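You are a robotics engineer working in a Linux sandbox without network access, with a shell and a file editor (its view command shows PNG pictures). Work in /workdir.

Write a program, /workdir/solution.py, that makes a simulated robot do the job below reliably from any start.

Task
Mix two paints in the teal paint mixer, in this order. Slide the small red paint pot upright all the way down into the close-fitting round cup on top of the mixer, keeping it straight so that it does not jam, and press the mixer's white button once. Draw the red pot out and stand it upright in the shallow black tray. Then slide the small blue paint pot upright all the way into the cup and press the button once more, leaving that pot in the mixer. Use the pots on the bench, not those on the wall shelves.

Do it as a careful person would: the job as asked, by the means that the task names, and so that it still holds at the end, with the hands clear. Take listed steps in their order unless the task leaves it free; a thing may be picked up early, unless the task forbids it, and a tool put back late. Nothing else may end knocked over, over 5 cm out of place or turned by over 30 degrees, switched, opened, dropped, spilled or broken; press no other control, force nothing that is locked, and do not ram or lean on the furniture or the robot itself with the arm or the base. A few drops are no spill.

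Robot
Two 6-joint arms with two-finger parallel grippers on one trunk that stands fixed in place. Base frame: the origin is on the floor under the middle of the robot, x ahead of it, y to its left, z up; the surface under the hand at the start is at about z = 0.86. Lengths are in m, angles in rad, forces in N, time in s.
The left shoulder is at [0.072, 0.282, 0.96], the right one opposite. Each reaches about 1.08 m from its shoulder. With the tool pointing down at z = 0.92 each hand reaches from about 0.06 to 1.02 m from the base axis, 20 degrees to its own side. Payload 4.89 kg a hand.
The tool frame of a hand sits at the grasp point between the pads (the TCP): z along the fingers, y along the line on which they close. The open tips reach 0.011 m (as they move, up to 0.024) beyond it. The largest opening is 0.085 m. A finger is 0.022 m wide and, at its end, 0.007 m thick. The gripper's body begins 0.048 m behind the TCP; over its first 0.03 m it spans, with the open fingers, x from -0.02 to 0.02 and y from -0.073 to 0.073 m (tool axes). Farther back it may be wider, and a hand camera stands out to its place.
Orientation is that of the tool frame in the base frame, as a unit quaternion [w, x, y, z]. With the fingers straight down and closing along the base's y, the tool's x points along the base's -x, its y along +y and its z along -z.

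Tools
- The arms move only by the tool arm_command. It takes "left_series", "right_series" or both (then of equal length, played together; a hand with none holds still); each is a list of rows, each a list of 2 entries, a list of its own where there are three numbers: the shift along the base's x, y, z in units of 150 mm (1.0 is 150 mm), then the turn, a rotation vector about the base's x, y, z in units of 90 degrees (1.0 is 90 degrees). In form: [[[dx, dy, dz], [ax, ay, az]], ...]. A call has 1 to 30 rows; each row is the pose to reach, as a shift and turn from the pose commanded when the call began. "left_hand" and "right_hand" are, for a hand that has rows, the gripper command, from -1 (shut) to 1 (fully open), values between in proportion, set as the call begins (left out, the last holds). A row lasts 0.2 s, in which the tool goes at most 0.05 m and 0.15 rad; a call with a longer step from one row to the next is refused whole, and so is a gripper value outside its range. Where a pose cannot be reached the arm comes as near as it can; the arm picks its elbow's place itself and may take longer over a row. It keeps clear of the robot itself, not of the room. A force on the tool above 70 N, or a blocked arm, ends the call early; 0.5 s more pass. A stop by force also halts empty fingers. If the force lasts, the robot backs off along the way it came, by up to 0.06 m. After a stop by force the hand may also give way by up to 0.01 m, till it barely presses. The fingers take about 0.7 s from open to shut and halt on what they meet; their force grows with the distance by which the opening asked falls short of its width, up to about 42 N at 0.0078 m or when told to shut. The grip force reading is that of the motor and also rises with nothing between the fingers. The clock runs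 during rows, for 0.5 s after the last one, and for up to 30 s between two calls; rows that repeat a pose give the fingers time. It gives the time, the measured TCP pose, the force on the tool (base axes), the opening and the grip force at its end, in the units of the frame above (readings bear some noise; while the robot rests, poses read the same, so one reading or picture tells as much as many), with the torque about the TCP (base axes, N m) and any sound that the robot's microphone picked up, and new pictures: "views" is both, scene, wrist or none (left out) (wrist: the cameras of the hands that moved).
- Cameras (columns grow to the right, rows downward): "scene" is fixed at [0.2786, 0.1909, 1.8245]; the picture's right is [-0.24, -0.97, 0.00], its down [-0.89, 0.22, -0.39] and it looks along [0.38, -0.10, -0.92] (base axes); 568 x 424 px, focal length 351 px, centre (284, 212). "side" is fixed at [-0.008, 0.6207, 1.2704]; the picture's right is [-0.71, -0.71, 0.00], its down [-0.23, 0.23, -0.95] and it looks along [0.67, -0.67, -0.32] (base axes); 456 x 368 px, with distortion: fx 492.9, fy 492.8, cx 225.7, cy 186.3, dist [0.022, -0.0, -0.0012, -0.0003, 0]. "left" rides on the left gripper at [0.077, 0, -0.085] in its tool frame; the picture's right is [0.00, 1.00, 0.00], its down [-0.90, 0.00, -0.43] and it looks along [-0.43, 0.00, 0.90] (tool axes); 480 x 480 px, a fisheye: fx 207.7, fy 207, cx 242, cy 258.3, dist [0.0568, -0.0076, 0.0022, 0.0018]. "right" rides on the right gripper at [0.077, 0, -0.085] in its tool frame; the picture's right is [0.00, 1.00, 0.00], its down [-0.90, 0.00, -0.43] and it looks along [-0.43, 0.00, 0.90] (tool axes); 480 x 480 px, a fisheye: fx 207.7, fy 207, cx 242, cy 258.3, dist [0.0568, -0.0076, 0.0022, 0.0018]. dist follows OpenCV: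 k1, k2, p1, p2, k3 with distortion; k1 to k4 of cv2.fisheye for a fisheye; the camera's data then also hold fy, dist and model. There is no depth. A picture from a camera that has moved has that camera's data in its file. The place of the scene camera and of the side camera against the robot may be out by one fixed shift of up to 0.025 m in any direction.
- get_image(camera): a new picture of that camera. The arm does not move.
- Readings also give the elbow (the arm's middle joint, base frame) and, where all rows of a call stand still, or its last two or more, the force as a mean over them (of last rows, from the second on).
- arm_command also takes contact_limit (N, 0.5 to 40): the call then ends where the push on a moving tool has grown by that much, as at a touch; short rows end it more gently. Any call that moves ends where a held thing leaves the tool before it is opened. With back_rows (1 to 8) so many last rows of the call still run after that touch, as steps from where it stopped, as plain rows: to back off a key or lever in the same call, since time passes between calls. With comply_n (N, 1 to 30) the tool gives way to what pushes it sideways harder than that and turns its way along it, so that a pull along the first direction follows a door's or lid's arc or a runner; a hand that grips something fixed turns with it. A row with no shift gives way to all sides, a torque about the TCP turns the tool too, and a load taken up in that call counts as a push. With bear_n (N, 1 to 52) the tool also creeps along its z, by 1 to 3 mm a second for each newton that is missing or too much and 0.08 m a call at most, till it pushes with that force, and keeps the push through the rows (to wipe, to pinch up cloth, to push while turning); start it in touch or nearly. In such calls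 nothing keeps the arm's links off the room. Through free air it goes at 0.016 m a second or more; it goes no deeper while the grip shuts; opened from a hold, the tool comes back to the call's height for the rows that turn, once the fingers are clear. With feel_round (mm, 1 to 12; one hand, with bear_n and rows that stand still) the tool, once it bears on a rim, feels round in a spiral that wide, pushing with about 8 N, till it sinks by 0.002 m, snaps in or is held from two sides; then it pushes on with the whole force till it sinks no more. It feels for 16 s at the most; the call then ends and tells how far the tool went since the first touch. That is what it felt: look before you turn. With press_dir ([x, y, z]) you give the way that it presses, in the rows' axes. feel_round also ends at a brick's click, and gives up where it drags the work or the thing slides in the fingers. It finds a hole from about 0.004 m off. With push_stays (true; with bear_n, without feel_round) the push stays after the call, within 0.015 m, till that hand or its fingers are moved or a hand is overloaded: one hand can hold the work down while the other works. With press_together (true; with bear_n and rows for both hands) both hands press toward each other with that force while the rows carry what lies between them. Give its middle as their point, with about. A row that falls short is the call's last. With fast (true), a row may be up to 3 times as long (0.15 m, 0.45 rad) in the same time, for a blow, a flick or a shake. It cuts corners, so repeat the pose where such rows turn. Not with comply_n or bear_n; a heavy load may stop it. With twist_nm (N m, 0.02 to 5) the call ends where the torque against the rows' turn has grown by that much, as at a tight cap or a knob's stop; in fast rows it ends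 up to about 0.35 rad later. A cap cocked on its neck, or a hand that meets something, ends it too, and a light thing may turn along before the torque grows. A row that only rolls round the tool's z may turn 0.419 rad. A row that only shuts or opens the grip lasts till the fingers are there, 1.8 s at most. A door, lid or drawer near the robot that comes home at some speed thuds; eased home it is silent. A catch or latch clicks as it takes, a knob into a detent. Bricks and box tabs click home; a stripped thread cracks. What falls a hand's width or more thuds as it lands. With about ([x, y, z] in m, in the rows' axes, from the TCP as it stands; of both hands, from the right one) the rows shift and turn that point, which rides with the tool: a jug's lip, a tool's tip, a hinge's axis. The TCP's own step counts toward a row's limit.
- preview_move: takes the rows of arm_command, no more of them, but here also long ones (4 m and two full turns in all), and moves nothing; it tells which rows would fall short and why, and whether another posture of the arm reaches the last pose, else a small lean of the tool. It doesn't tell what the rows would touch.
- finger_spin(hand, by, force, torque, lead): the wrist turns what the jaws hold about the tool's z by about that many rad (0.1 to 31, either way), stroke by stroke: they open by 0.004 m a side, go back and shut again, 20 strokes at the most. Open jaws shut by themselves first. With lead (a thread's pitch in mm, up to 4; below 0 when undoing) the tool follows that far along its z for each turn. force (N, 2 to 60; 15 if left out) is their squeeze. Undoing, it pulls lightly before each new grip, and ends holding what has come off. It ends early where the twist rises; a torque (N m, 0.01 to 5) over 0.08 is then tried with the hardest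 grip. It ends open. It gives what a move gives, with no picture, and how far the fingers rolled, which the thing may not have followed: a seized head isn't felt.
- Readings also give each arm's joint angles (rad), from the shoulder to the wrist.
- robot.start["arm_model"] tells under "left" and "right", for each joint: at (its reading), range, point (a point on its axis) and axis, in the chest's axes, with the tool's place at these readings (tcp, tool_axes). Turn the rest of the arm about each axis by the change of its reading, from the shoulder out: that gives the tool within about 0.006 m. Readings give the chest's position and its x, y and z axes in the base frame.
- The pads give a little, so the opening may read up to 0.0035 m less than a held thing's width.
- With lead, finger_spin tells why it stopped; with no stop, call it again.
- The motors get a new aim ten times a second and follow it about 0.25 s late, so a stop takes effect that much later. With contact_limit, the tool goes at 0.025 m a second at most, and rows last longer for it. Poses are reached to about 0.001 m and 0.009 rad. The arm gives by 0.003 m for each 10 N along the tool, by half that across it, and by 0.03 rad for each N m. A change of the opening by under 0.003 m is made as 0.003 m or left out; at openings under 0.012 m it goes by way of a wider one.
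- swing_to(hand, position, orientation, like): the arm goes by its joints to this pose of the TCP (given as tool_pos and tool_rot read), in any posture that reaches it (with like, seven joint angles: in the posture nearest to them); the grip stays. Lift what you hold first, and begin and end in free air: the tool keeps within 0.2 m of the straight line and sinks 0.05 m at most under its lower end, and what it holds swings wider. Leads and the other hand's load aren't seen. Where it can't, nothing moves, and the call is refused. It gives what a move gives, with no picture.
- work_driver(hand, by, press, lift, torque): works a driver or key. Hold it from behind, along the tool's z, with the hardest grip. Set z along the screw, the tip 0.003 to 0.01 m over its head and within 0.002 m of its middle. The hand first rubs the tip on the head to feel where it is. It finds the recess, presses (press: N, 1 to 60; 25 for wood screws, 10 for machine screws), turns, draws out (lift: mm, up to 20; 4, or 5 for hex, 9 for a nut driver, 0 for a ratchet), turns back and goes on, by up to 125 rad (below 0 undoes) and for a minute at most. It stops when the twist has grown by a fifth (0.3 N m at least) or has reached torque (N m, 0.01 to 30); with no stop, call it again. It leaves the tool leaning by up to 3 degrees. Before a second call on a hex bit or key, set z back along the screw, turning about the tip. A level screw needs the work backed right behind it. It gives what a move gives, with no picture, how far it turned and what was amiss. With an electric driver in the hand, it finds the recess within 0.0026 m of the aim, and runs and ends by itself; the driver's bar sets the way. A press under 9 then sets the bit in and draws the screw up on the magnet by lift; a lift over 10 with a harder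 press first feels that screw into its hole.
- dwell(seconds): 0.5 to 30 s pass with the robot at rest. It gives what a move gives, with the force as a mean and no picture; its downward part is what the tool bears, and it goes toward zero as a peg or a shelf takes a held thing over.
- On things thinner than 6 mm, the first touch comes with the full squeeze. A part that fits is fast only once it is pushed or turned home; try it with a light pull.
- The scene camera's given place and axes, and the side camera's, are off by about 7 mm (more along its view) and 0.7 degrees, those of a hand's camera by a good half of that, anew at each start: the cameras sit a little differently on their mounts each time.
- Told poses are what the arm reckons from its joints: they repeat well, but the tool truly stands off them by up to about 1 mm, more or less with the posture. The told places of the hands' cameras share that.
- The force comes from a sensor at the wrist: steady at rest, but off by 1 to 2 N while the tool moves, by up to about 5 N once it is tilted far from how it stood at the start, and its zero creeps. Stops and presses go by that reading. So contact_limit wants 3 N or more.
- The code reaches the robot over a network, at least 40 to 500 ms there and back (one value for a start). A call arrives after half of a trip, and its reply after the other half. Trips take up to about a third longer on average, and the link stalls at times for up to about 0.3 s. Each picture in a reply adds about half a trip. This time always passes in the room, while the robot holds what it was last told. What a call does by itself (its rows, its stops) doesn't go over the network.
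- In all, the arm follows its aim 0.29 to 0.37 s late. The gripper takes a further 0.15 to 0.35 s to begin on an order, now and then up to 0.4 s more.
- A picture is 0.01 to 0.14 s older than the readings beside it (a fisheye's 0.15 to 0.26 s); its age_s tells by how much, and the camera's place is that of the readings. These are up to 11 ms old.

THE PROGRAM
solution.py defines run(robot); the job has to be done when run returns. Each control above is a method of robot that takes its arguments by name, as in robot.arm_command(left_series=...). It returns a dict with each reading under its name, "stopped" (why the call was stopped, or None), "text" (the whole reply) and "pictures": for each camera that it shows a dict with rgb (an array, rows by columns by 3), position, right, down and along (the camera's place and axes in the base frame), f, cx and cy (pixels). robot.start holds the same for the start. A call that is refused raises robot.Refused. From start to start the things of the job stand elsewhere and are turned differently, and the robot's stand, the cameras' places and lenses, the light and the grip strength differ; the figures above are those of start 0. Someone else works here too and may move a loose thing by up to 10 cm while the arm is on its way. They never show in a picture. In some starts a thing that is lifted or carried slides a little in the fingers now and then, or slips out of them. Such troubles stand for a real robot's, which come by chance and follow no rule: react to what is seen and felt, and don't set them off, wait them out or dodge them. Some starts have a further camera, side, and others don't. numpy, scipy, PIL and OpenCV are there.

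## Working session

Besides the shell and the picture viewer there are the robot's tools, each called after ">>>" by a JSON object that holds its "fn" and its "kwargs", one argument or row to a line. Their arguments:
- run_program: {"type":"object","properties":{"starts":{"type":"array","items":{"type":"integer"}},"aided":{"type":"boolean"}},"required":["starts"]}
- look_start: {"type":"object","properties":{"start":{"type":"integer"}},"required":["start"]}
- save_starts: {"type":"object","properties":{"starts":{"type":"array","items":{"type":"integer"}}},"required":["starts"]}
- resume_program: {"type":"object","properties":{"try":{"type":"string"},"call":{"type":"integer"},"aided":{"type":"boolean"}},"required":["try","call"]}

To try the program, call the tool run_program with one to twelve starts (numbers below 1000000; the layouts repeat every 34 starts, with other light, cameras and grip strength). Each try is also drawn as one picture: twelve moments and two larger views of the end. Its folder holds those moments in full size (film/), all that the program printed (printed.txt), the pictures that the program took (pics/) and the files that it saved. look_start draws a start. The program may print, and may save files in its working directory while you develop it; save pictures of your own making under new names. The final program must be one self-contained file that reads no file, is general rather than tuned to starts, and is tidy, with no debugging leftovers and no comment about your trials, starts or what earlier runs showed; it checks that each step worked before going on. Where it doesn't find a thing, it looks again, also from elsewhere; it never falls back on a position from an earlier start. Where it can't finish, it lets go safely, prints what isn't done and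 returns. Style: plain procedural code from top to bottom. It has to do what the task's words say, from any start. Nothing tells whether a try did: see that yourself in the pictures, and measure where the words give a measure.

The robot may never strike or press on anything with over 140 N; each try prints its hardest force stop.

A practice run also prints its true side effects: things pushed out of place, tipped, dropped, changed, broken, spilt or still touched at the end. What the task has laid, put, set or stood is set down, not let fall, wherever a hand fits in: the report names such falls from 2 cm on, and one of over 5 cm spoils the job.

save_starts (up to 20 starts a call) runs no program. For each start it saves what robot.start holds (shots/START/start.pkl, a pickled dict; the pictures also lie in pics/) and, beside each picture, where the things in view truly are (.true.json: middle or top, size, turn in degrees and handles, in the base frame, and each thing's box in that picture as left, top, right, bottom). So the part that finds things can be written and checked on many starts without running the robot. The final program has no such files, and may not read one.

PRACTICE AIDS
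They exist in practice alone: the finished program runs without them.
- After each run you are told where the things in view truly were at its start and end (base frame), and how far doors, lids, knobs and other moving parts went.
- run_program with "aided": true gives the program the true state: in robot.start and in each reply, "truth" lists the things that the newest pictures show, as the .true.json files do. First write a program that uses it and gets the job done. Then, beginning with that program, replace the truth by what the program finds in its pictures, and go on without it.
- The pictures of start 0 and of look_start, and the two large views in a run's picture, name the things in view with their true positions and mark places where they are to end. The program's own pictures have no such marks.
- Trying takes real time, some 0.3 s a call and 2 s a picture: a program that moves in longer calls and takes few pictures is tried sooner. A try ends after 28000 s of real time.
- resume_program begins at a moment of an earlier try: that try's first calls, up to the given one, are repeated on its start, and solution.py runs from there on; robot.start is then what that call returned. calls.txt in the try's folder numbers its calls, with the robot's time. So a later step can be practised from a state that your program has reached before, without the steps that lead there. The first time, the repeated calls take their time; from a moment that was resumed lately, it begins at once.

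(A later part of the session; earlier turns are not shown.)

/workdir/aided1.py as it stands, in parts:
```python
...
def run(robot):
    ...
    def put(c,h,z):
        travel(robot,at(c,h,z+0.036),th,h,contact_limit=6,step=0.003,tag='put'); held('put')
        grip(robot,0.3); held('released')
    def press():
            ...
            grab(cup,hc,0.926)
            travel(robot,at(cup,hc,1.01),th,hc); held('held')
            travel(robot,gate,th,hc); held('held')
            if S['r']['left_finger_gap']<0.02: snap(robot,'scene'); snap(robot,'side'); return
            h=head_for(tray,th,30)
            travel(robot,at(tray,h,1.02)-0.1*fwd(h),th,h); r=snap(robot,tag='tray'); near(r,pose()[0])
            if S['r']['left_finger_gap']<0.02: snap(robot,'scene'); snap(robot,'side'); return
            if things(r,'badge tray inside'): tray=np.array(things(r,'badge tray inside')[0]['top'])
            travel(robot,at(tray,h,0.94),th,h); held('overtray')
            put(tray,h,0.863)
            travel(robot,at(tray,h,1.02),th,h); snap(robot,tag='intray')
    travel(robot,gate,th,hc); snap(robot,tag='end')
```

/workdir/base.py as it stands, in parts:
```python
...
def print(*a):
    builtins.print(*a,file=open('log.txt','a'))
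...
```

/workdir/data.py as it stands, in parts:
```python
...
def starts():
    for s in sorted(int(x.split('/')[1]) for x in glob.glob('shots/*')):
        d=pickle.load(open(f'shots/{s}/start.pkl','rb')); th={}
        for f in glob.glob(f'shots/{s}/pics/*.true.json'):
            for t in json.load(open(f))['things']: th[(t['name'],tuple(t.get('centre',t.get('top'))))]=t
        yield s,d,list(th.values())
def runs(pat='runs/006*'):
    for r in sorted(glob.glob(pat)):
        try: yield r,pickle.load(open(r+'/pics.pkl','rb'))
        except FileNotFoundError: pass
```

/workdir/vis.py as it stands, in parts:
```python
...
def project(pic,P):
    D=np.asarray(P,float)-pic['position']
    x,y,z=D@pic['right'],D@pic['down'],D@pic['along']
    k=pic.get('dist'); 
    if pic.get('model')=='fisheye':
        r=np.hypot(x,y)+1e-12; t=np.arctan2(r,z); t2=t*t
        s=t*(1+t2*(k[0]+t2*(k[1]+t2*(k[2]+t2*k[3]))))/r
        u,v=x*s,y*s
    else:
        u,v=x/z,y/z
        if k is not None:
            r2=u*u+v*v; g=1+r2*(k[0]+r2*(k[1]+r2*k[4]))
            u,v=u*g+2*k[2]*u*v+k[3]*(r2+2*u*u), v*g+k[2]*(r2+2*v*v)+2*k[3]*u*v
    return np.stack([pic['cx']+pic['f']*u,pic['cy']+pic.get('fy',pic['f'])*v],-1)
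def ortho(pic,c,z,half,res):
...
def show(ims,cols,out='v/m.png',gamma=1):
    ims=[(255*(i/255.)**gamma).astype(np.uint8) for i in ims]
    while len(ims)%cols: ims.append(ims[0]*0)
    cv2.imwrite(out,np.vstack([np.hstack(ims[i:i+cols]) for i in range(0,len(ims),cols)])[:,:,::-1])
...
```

View /workdir/v/m.png

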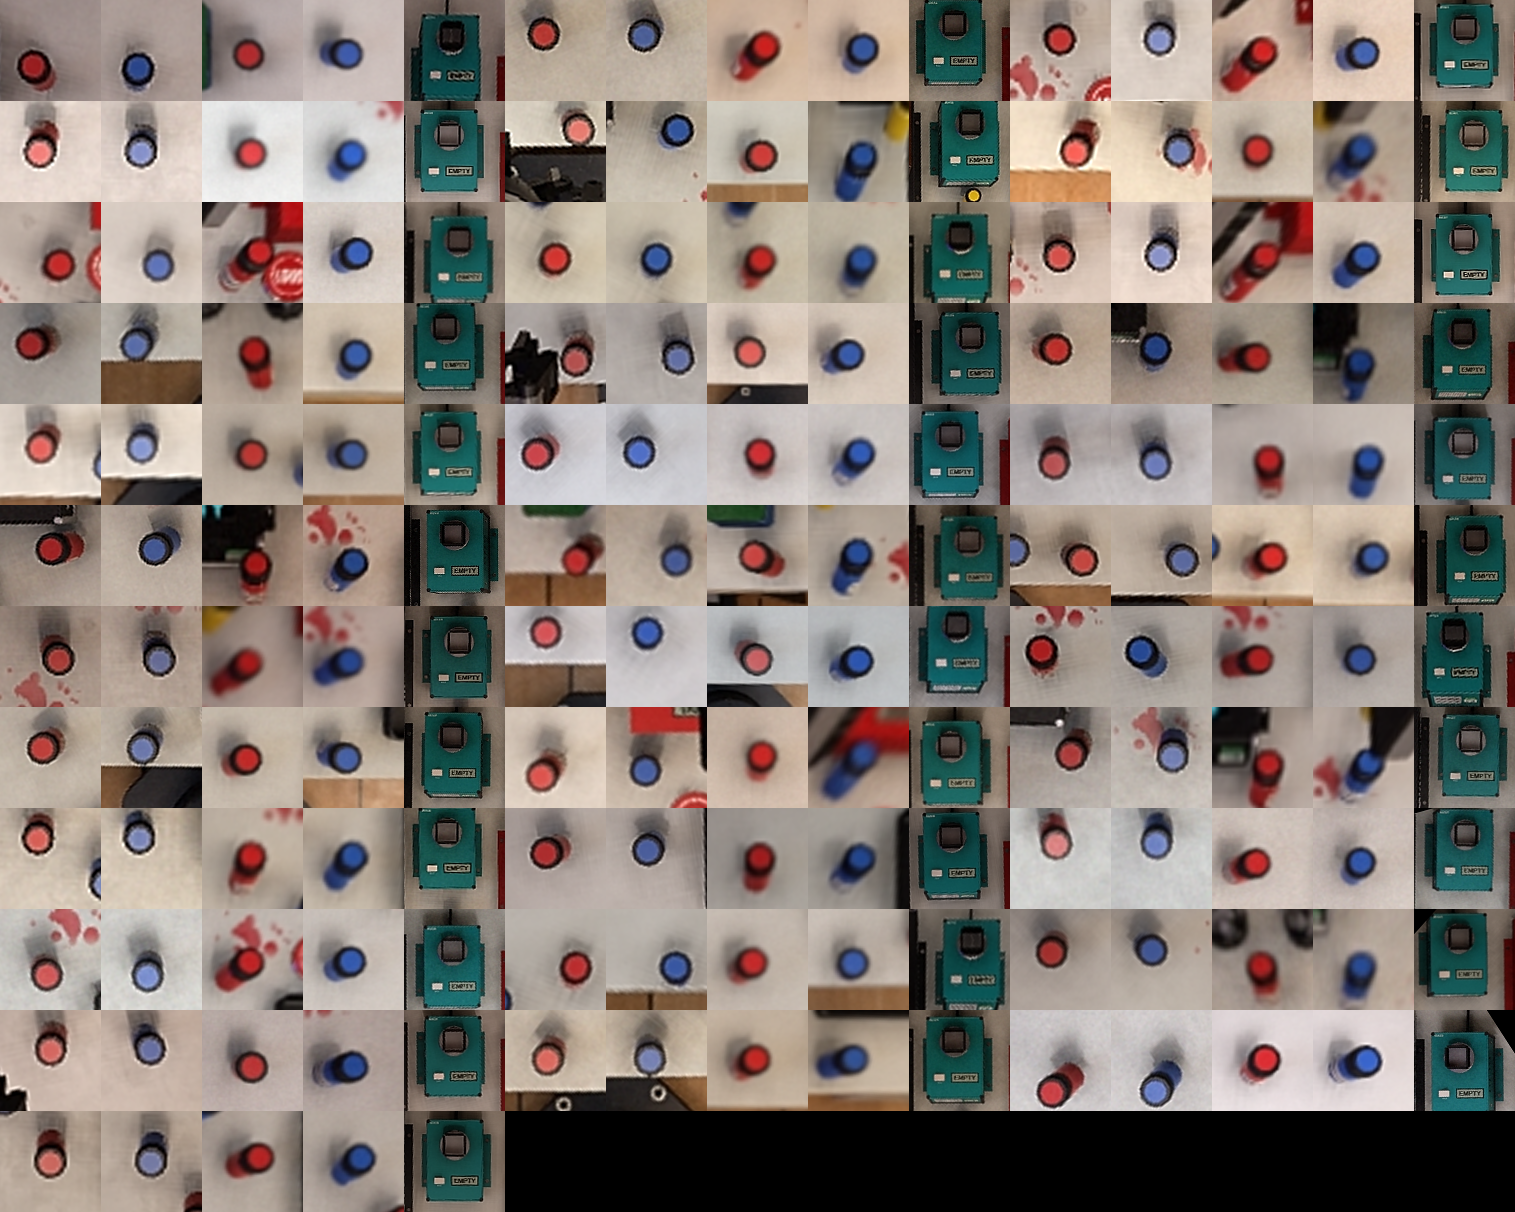

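```bash
cd /workdir; cat > see.py <<'E'
import cv2
import numpy as np
from scipy.optimize import least_squares
from scipy.spatial.transform import Rotation
from vis import project, show

BENCH=0.86; POT_H=0.046; SPOT_R=0.012; DISC_R=0.03

def balanced(pic):
    rgb = pic['rgb'].astype(np.float32)
    top, low = rgb.max(2), rgb.min(2)
    grey = (low > 0.62 * top) & (top > 40)
    light = grey & (top >= np.percentile(top[grey], 50))
    return dict(pic, img=rgb / np.median(rgb[light], axis=0))

def sample(pic, points):
    uv = project(pic, points).astype(np.float32)
    return cv2.remap(pic['img'], uv[..., 0], uv[..., 1], cv2.INTER_LINEAR)

def plan_view(pic, middle, z, half, cell):
    hx, hy = np.broadcast_to(half, 2)
    xs = middle[0] + np.arange(-hx, hx + cell / 2, cell)
    ys = middle[1] + np.arange(-hy, hy + cell / 2, cell)
    grid = np.stack(np.broadcast_arrays(xs[:, None], ys[None, :], z), -1)
    return sample(pic, grid), grid

def tint(img, colour):
    r, g, b = img[..., 0], img[..., 1], img[..., 2]
    if colour == 'red':
        return (r - np.maximum(g, b) - 1.5 * np.abs(g - b)) / (r + 0.08)
    if colour == 'blue':
        return (b - g - 2.5 * np.maximum(r - g, 0) - 2*np.maximum(2*g - r - b, 0)) / (b + 0.08)
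    return (np.minimum(g, b) - r - 0.5*np.abs(g - b)) / (np.maximum(g, b) + 0.08)

def disc_mean(img, radius):
    a = np.arange(-int(radius), int(radius) + 1)
    kernel = (np.hypot(a[:, None], a) <= radius).astype(np.float32)
    return cv2.filter2D(img, -1, kernel / kernel.sum())

def find_lids(pic, colour, middle, half, z=BENCH + POT_H, least=0.25):
    cell = 0.001
    img, grid = plan_view(pic, middle, z, np.add(half, 0.02), cell)
    own = np.ascontiguousarray(img[..., 0 if colour == 'red' else 2])
    spot = disc_mean(img, 0.008 / cell)
    ring = []
    for a in np.arange(12) * np.pi / 6:
        shifts = [np.round(r / cell * np.array([np.cos(a), np.sin(a)])).astype(int) for r in (0.0125, 0.014, 0.0155)]
        ring.append(np.min([np.roll(own, s, (0, 1)) for s in shifts], 0))
    ring = np.sort(ring, 0)
    level = spot[..., 0 if colour == 'red' else 2] + 0.05
    dark = 1 - (ring[-2] + ring[6] + 0.1) / (2 * level)
    score = np.clip(tint(spot, colour) / 0.3, 0, 1) * np.clip(dark, 0, 1)
    rim = int(0.02 / cell)
    score, grid = cv2.GaussianBlur(score, (0, 0), 1)[rim:-rim, rim:-rim], grid[rim:-rim, rim:-rim]
    found = []
    while score.max() > least and len(found) < 4:
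        i = np.unravel_index(score.argmax(), score.shape)
        found.append((float(score[i]), grid[i]))
        score[np.linalg.norm(grid - grid[i], axis=2) < 0.025] = 0
    return found

def fit_circle(pic, middle, radius, feature, band):
    """feature falls outward"""
    angles = np.arange(72) * np.pi / 36
    ways = np.stack([np.cos(angles), np.sin(angles), 0 * angles], 1)
    middle = np.array(middle, float)
    for reach in (band, band * 0.6, band*0.6):
        radii = radius + np.linspace(-reach, reach, 41)
        profile = feature(sample(pic, middle + ways[:, None] * radii[None, :, None]))
        fall = np.maximum(-np.diff(cv2.GaussianBlur(profile, (7, 1), 0), axis=1), 0)
        weight = np.maximum(fall - 0.5 * fall.max(1, keepdims=True), 0) + 1e-9
        edge = weight @ ((radii[1:] + radii[:-1]) / 2) / weight.sum(1)
        strong = fall.max(1) > 0.3 * np.percentile(fall.max(1), 75)
        pts = ways[strong, :2] * edge[strong, None]
        fit = least_squares(lambda c: np.linalg.norm(pts - c[:2], axis=1) - c[2], [0, 0, radius], loss='cauchy', f_scale=0.0003)
        middle[:2] += fit.x[:2]
        radius = fit.x[2]
    return middle, radius, np.sum(np.abs(fit.fun) < 0.0007) / len(angles)
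def own(colour): return lambda img: np.ascontiguousarray(img[...,0 if colour=='red' else 2])
E
python3 - <<'E'
from see import *; from data import *
import time
np.set_printoptions(precision=3,suppress=True)
for s,d,th in starts():
    pots=[np.array(t['centre']) for t in th if t['name']=='bright paint pot' and t['yaw']!=0.0]
    o=f'{s:2d} '
    for cam in('scene','left'):
        pic=balanced(d['pictures'][cam]); t0=time.time()
        for col in('red','blue'):
            f=find_lids(pic,col,(0.58,0.08),(0.3,0.45),least=0.15)
            o+=f'| {cam[0]}{col[0]} '+' '.join(f"{sc:.2f}{'*' if min(np.linalg.norm((p-c)[:2]) for p in pots)<0.045 else ''}" for sc,c in f).ljust(18)
    print(o)
print(time.time()-t0)
E
```

```text
 0 | sr 0.72* 0.32 0.31 0.22| sb 0.74* 0.16        | lr 0.57* 0.23 0.16   | lb 0.47* 0.15        
 1 | sr 0.74* 0.26 0.21 0.19| sb 0.77* 0.36 0.16   | lr 0.40* 0.16        | lb 0.59*             
 2 | sr 0.64* 0.34 0.29 0.21| sb 0.55*             | lr 0.41*             | lb 0.66* 0.17        
 3 | sr 0.59* 0.30 0.21 0.17| sb 0.58*             | lr 0.44*             | lb 0.35*             
 4 | sr 0.64* 0.25 0.22 0.20| sb 0.78*             | lr 0.60* 0.19 0.18   | lb 0.49*             
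 5 | sr 0.53* 0.33        | sb 0.68*             | lr 0.48*             | lb 0.24*             
 6 | sr 0.51* 0.23 0.22 0.21| sb 0.48*             | lr 0.51* 0.17 0.17   | lb 0.67* 0.16        
 7 | sr 0.54* 0.25 0.16 0.15| sb 0.58*             | lr 0.37* 0.16 0.15   | lb 0.35*             
 8 | sr 0.69* 0.21        | sb 0.67*             | lr 0.40* 0.17        | lb 0.53* 0.16        
 9 | sr 0.55* 0.21 0.17 0.15| sb 0.60*             | lr 0.43* 0.18 0.17   | lb 0.58*             
10 | sr 0.63* 0.28 0.23 0.21| sb 0.64* 0.19        | lr 0.56* 0.30 0.15   | lb 0.57*             
11 | sr 0.64* 0.24 0.18 0.16| sb 0.76*             | lr 0.41* 0.17 0.16   | lb 0.43*             
12 | sr 0.43* 0.29 0.22 0.18| sb 0.43*             | lr 0.51* 0.21        | lb 0.49*             
13 | sr 0.62* 0.28 0.24 0.18| sb 0.62* 0.15        | lr 0.50* 0.16 0.16   | lb 0.43*             
14 | sr 0.52* 0.28 0.26 0.15| sb 0.52*             | lr 0.37* 0.19 0.16   | lb 0.36*             
15 | sr 0.78* 0.56 0.34 0.29| sb 0.77*             | lr 0.62* 0.21 0.20   | lb 0.63* 0.17        
16 | sr 0.39* 0.27 0.20 0.18| sb 0.45*             | lr 0.60* 0.20 0.19   | lb 0.51*             
17 | sr 0.67* 0.24 0.21 0.21| sb 0.68*             | lr 0.47* 0.16 0.15   | lb 0.52* 0.26        
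18 | sr 0.70* 0.38 0.30 0.27| sb 0.70*             | lr 0.22* 0.17        | lb 0.31*             
19 | sr 0.50* 0.31 0.20 0.18| sb 0.51*             | lr 0.63* 0.19 0.17   | lb 0.63*             
20 | sr 0.75* 0.31 0.28 0.22| sb 0.77*             | lr 0.40* 0.25 0.20 0.17| lb 0.60* 0.16        
21 | sr 0.68* 0.63 0.42 0.36| sb 0.67*             | lr 0.59* 0.37 0.16 0.16| lb 0.58* 0.15        
22 | sr 0.44* 0.21 0.16   | sb 0.55*             | lr 0.41* 0.15*       | lb 0.48*             
23 | sr 0.60* 0.22 0.21 0.16| sb 0.57*             | lr 0.44* 0.19 0.19 0.19| lb 0.52*             
24 | sr 0.69* 0.36 0.26 0.19| sb 0.72*             | lr 0.39* 0.19 0.17 0.17| lb 0.44*             
25 | sr 0.65* 0.19 0.18 0.17| sb 0.69*             | lr 0.43* 0.18 0.18   | lb 0.41* 0.20 0.20   
26 | sr 0.50* 0.24 0.17   | sb 0.49*             | lr 0.46* 0.20        | lb 0.56*             
27 | sr 0.58* 0.38 0.31 0.24| sb 0.56*             | lr 0.46* 0.15        | lb 0.58*             
28 | sr 0.56* 0.23 0.21 0.20| sb 0.59* 0.18        | lr 0.39*             | lb 0.47*             
29 | sr 0.57* 0.30        | sb 0.57*             | lr 0.37* 0.17 0.17   | lb 0.34 0.26*        
30 | sr 0.59* 0.31 0.30 0.22| sb 0.65*             | lr 0.62* 0.20 0.18   | lb 0.53*             
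31 | sr 0.54* 0.30 0.20 0.18| sb 0.60* 0.20        | lr 0.39* 0.15 0.15 0.15| lb 0.37*             
32 | sr 0.63* 0.39 0.29 0.26| sb 0.61*             | lr 0.63* 0.18 0.17   | lb 0.60*             
33 | sr 0.62* 0.23 0.15   | sb 0.59*             | lr 0.49*             | lb 0.47*             
0.33962106704711914
```

```bash
cd /workdir; cat > ba.py <<'E'
from see import *; from data import *
import sys
np.set_printoptions(precision=2,suppress=True,linewidth=200)
def corrected(pic,e):
    A=np.column_stack([pic['right'],pic['down'],pic['along']])
    A2=A@Rotation.from_rotvec(e[3:6]).as_matrix()
    return dict(pic,position=pic['position']+A@e[:3],right=A2[:,0],down=A2[:,1],along=A2[:,2])
def teal(img): return -tint(img,'teal')
def observe(P):
    obs=[]
    for p in P:
        if p['cam']!='left': continue
        pic=balanced(p)
        if p['tag'] in('survey','look','above','around','intray','gate'):
            for t in p['truth']:
                if t['name']!='bright paint pot' or t['yaw']==0.0 or t['tilt']>0: continue
                c=np.array(t['centre'])+[0,0,.023]
                if np.linalg.norm(c-p['position'])>0.4: continue
                best=max([(sc,col,m) for col in('red','blue') for sc,m in find_lids(pic,col,c,0.015,c[2])],default=None,key=lambda a:a[0])
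                if best is None or best[0]<.4: continue
                m,r,q=fit_circle(pic,best[2],0.012,own(best[1]),0.003)
                if q>.8: obs.append((p,c,project(p,m),r*1000,np.linalg.norm(m-p['position']),p['tag'],q,'lid'))
        if p['tag'] in('gate','cup','after','end'):
            t=[t for t in p['truth'] if t['name']=='paint mixer cup']
            if t and p['tag']=='cup':
                c=np.array(t[0]['top']); m,r,q=fit_circle(pic,c,0.03,teal,0.009)
                obs.append((p,c,project(p,m),r*1000,np.linalg.norm(m-p['position']),p['tag'],q,'disc'))
    return obs
def solve(obs):
    f=lambda e:np.concatenate([(project(corrected(o[0],e),o[1])-o[2])*o[4]/o[0]['f']*1000 for o in obs]+[e[3:]/0.01*.3])
    return least_squares(f,np.zeros(6),x_scale=[.001]*3+[.005]*3,loss='soft_l1',f_scale=.5)
if __name__=='__main__':
  for r,P in runs(sys.argv[1]):
    obs=observe(P); fit=solve(obs)
    print(r,len(obs),'shift',fit.x[:3]*1000,'rot',np.degrees(fit.x[3:]),'rms',np.sqrt(np.mean(fit.fun**2)).round(2),'f',P[0]['f'])
    for o,res in zip(obs,fit.fun[:-3].reshape(-1,2)):
        if o[5] in('above','around','cup','look'):
            pc=corrected(o[0],fit.x); k=(pc['position'][2]-o[1][2])/(o[0]['position'][2]-o[1][2])
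            print('   ',o[5],o[7],'r %.2f d %.3f q %.2f'%(o[3]*k,o[4],o[6]),res)
E
python3 ba.py 'runs/006*' | awk '/^runs/{n++} n<=2 || /^runs/ || /disc/'
```

```text
runs/006_start11 16 shift [-0.75  1.69 -4.25] rot [-0.52  0.01 -0.12] rms 0.38 f 207.7
    cup disc r 29.88 d 0.188 q 0.67 [-0.2  -0.56]
    look lid r 11.25 d 0.237 q 1.00 [ 0.29 -0.77]
    above lid r 11.07 d 0.158 q 1.00 [-0.36 -0.12]
    above lid r 11.77 d 0.335 q 1.00 [-0.4   0.29]
    around lid r 11.00 d 0.112 q 1.00 [-0.13 -0.24]
    around lid r 11.79 d 0.314 q 0.94 [-0.33  0.1 ]
    above lid r 11.11 d 0.158 q 1.00 [0.55 0.21]
    above lid r 11.13 d 0.159 q 1.00 [0.53 0.17]
    around lid r 11.02 d 0.112 q 1.00 [0.14 0.09]
    look lid r 11.17 d 0.236 q 1.00 [ 0.19 -0.07]
    above lid r 10.97 d 0.158 q 1.00 [-0.05 -0.33]
    around lid r 10.92 d 0.112 q 1.00 [-0.06  0.14]
runs/006_start14 21 shift [ 3.06 -3.28 -3.07] rot [-0.37  0.54 -0.01] rms 0.36 f 207.7
    cup disc r 29.79 d 0.188 q 0.75 [0.12 0.11]
    look lid r 11.14 d 0.244 q 1.00 [ 0.18 -0.18]
    look lid r 11.03 d 0.257 q 1.00 [ 0.13 -0.16]
    above lid r 11.00 d 0.159 q 1.00 [-0.54 -0.02]
    above lid r 10.96 d 0.178 q 1.00 [-0.71 -0.05]
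    around lid r 10.97 d 0.114 q 1.00 [-0.09 -0.24]
    around lid r 10.92 d 0.140 q 1.00 [-0.42 -0.29]
    above lid r 11.06 d 0.159 q 1.00 [ 0.11 -0.06]
    above lid r 11.02 d 0.158 q 1.00 [-0.02  0.19]
    around lid r 10.97 d 0.114 q 1.00 [0.22 0.31]
    look lid r 11.22 d 0.349 q 1.00 [-0.12 -0.09]
    look lid r 11.06 d 0.243 q 1.00 [ 0.07 -0.5 ]
    above lid r 11.01 d 0.290 q 1.00 [-0.41 -0.15]
    above lid r 10.96 d 0.158 q 1.00 [-0.07 -0.06]
    around lid r 10.94 d 0.114 q 1.00 [-0.13 -0.09]
runs/006_start15 18 shift [ 2.98  3.52 -4.69] rot [-0.53  0.33 -0.17] rms 0.57 f 207.7
    cup disc r 28.25 d 0.188 q 0.49 [-0.16  1.18]
runs/006_start16 16 shift [-2.42 -3.31  4.62] rot [-0.24 -0.11  0.17] rms 0.28 f 207.7
    cup disc r 29.53 d 0.188 q 0.88 [-0.29 -0.14]
runs/006_start17 19 shift [ 4.98 -2.58 -4.01] rot [-0.37  0.61  0.08] rms 0.33 f 207.7
    cup disc r 29.51 d 0.188 q 0.62 [-0.69  0.12]
runs/006_start22 16 shift [ 0.5  -1.29 -4.81] rot [0.02 0.45 0.18] rms 0.42 f 207.7
    cup disc r 30.12 d 0.188 q 0.65 [-0.1  -0.02]
```

```bash
cd /workdir; sed -i 's/SPOT_R=0.012/SPOT_R=0.011/' see.py; python3 - <<'E'
from ba import *
from vis import ortho
ims=[];f=[];g=[]
def lin(img): return img[...,0]-(img[...,1]+img[...,2])/2
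for r,P in runs('runs/006*'):
    p=[p for p in P if p['tag']=='cup'][0]; c=np.array([t for t in p['truth'] if t['name']=='paint mixer cup'][0]['top'])
    pic=balanced(p); img,grid=plan_view(pic,c,c[2],0.045,0.0003)
    ims.append(np.clip(img*255,0,255).astype(np.uint8)[::-1,::-1])
    f.append(np.repeat(np.clip(200+lin(img)*500,0,255).astype(np.uint8)[::-1,::-1,None],3,2))
    g.append(np.repeat(np.clip(200+teal(img)*300,0,255).astype(np.uint8)[::-1,::-1,None],3,2))
    for ft in(lin,teal):
        m,rr,q=fit_circle(pic,c,0.03,ft,0.009); print((m-c)*1000,round(rr*1000,2),round(q,2),end=' | ')
    print()
show(ims+f+g,6,gamma=.8)
E
```

```text
[ 3.98 -1.13  0.  ] 29.46 0.82 | [ 3.6  -1.07  0.  ] 29.29 0.67 | 
[-0.29  4.79  0.  ] 28.99 0.79 | [-0.41  4.84  0.  ] 29.12 0.75 | 
[6.71 2.05 0.  ] 28.96 0.76 | [7.57 3.42 0.  ] 27.69 0.49 | 
[-3.93 -3.01  0.  ] 30.33 0.83 | [-3.9  -2.95  0.  ] 30.14 0.88 | 
[-0.02  6.07  0.  ] 29.33 0.86 | [0.19 6.05 0.  ] 28.81 0.62 | 
[0.38 1.8  0.  ] 29.52 0.94 | [-0.15  1.72  0.  ] 29.34 0.65 | 
```

View /workdir/v/m.png

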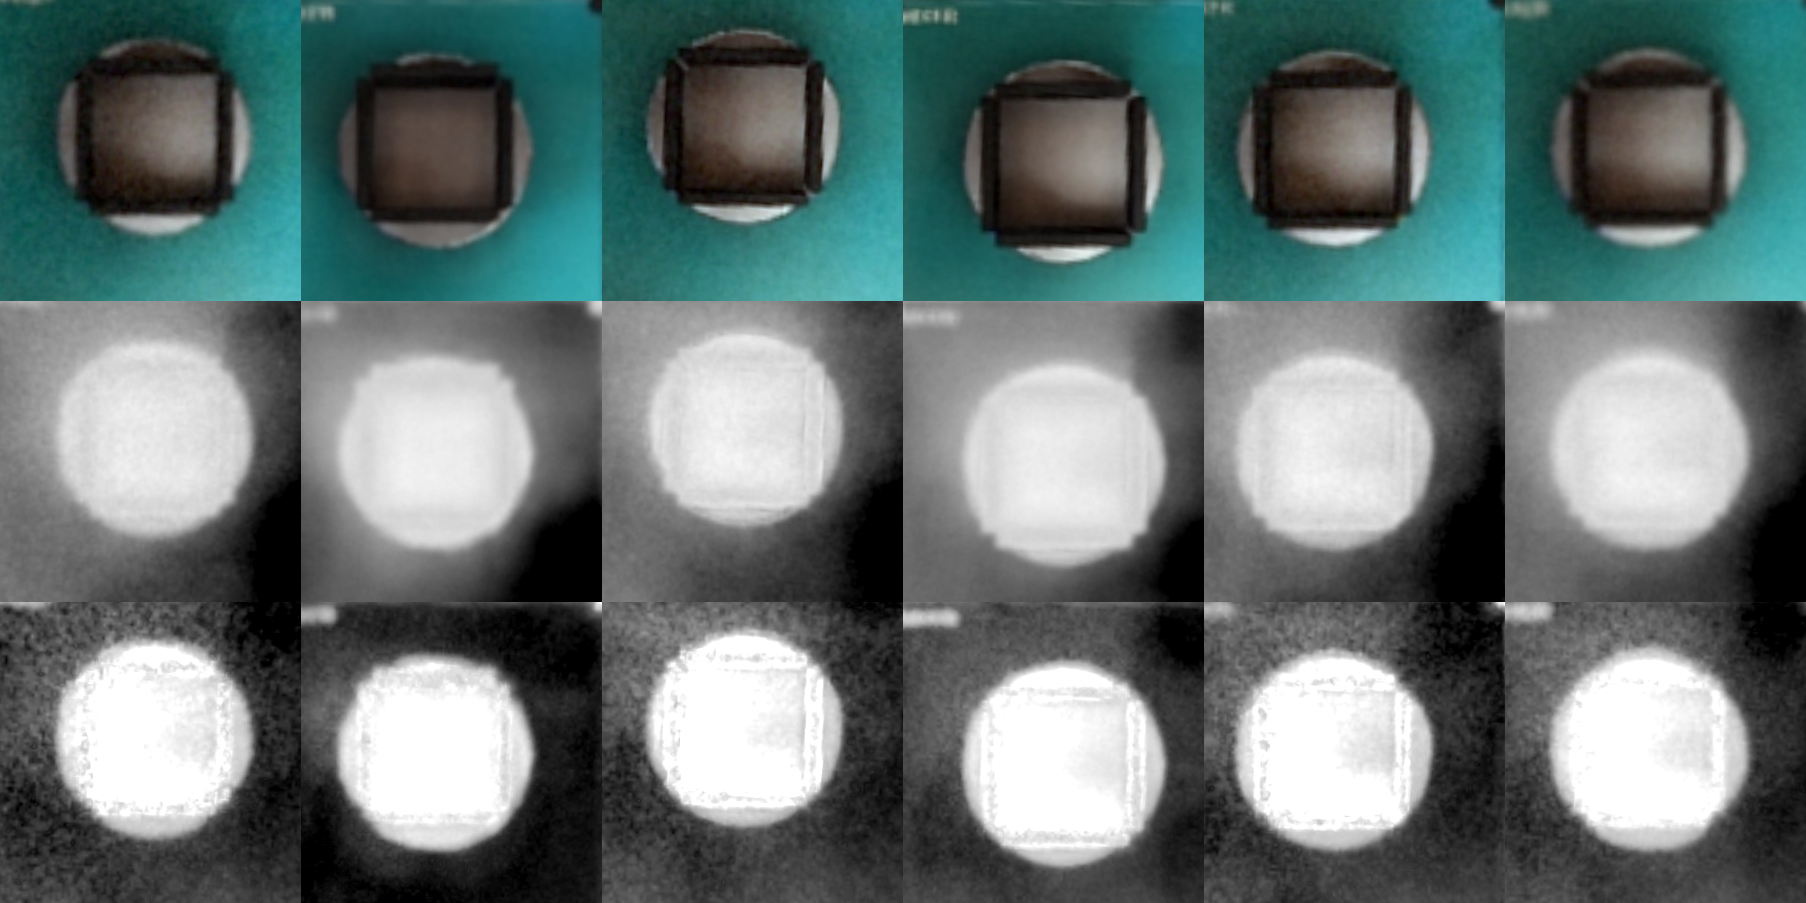

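```bash
cd /workdir; sed -i "s/^def teal(img).*/def teal(img): return img[...,0]-(img[...,1]+img[...,2])\/2/" ba.py; python3 - <<'E'
from ba import *
import pickle
out=[];ims=[]
for r,P in runs('runs/006*'):
    fit=solve(observe(P)); L=[p for p in P if p['tag'] in('survey','gate','cup')]
    mx=np.max([balanced(p)['img'] for p in L],0)
    # camera in tool frame
    pos=[];ax=[]
    for p in P:
        if p['cam']!='left': continue
        q=p['rot']; R=Rotation.from_quat([q[1],q[2],q[3],q[0]]).as_matrix()
        pos.append(R.T@(p['position']-p['pos'])); ax.append(R.T@np.column_stack([p['right'],p['down'],p['along']]))
    print(r,np.mean(pos,0)*1000,np.std(pos,0)*1000,np.mean(ax,0)[:,2]*100,[p['gap'] for p in L],fit.x[:3]*1000,np.degrees(fit.x[3:]),L[0]['cx'],L[0]['cy'],L[0]['dist'][0])
    A=np.mean(ax,0); cam=dict(L[0],position=np.mean(pos,0),right=A[:,0],down=A[:,1],along=A[:,2],img=mx)
    out.append((cam,fit.x))
    p=corrected(cam,fit.x)
    s=4; x0,y0=125,270
    z=cv2.resize(np.clip(mx*255,0,255).astype(np.uint8)[y0:y0+100,x0:x0+235],None,fx=s,fy=s,interpolation=cv2.INTER_CUBIC)
    for sg in(-1,1):
        pts=np.array([[-0.011,sg*.0425,-.026],[-0.011,sg*.0425,.011],[0.011,sg*.0425,.011],[0.011,sg*.0495,.011],[0.011,sg*.0495,-.026]])
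        uv=(project(p,pts)-[x0,y0]+.5)*s
        cv2.polylines(z,[uv.round().astype(np.int32)],False,(0,255,0),1)
    ims.append(z)
pickle.dump(out,open('fing.pkl','wb'))
show(ims,2,gamma=.7)
E
```

```text
runs/006_start11 [ 76.39  -0.4  -84.97] [0.18 0.21 0.38] [-42.94   0.02  90.31] [0.0851, 0.0851, 0.0851, 0.0851] [-0.74  1.69 -4.28] [-0.52  0.01 -0.12] 242.0 258.3 0.0568
runs/006_start14 [ 76.46   0.2  -85.11] [0.25 0.23 0.28] [-43.12  -0.1   90.22] [0.0851, 0.0851, 0.0851, 0.0851] [ 3.05 -3.28 -3.08] [-0.37  0.54 -0.01] 242.0 258.3 0.0568
runs/006_start15 [ 77.58  -0.57 -84.15] [0.21 0.23 0.26] [-43.04  -0.02  90.26] [0.0853, 0.0853, 0.0853, 0.0853] [ 2.94  3.51 -4.7 ] [-0.52  0.34 -0.16] 242.0 258.3 0.0568
runs/006_start16 [ 76.51   0.69 -85.07] [0.23 0.2  0.24] [-43.06   0.02  90.26] [0.0852, 0.0852, 0.0852, 0.0852] [-2.43 -3.31  4.63] [-0.24 -0.1   0.17] 242.0 258.3 0.0568
runs/006_start17 [ 76.93   0.66 -84.54] [0.2  0.17 0.38] [-43.12   0.04  90.23] [0.0853, 0.0853, 0.0853, 0.0853] [ 4.97 -2.6  -4.  ] [-0.37  0.61  0.08] 242.0 258.3 0.0568
runs/006_start22 [ 76.33   0.55 -85.14] [0.19 0.15 0.27] [-42.94   0.    90.31] [0.0853, 0.0853, 0.0853, 0.0853] [ 0.51 -1.28 -4.86] [0.01 0.45 0.17] 242.0 258.3 0.0568
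```

View /workdir/v/m.png

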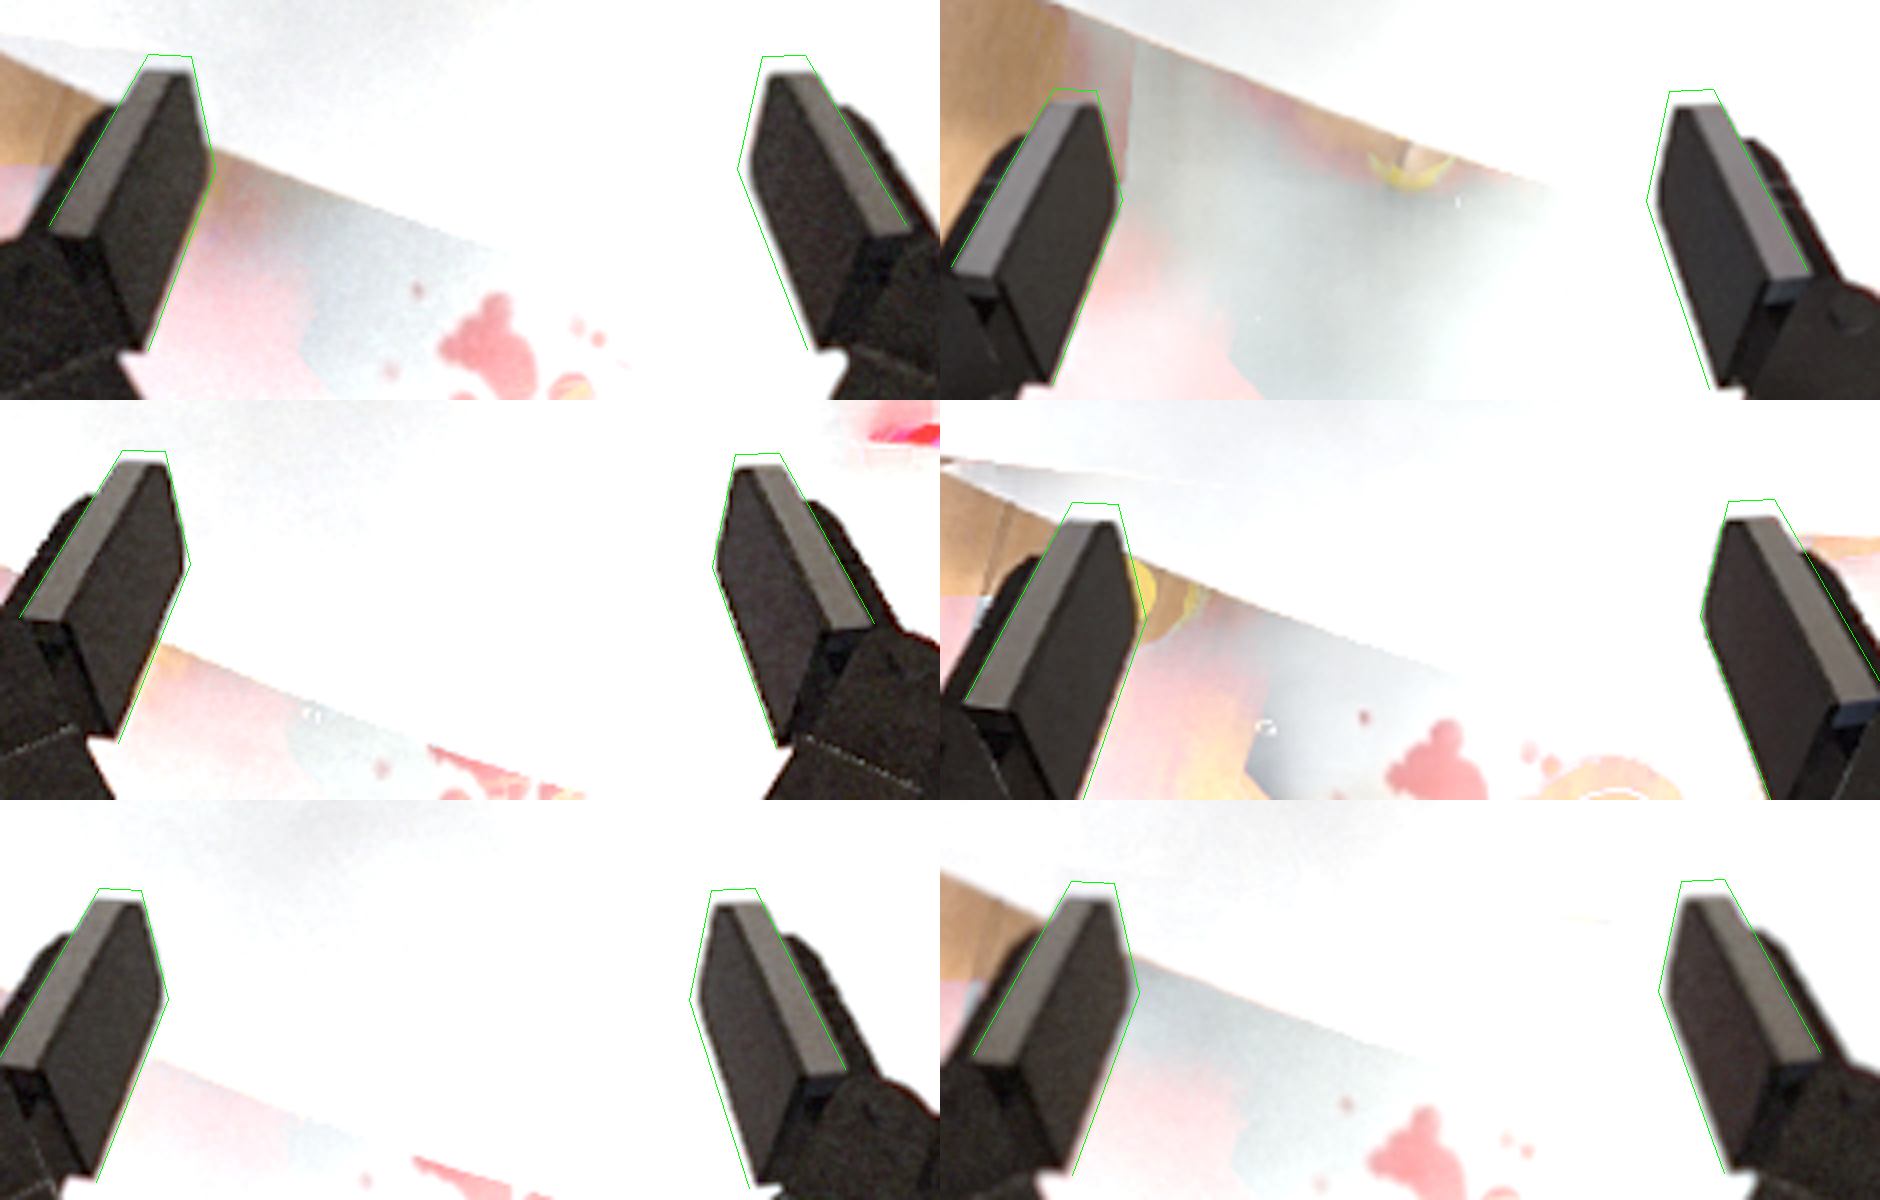

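```bash
cd /workdir; sed -i "s/pic\['cx'\]+pic/pic['cx']-0.5+pic/; s/pic\['cy'\]+pic/pic['cy']-0.5+pic/" vis.py; python3 - <<'E'
from ba import *
ims=[]
for r,P in list(runs('runs/006*'))[:2]:
    L=[p for p in P if p['tag'] in('gate','hover','put','released','button','pressed','after','tray','overtray','intray')]
    for p in L[:12]:
        im=p['rgb'][120:420,90:390].copy(); cv2.putText(im,p['tag']+' %.1f'%p['t'],(5,20),0,.6,(255,255,0),2); ims.append(im)
show(ims,6,gamma=.7)
E
```

```text
(no output)
```

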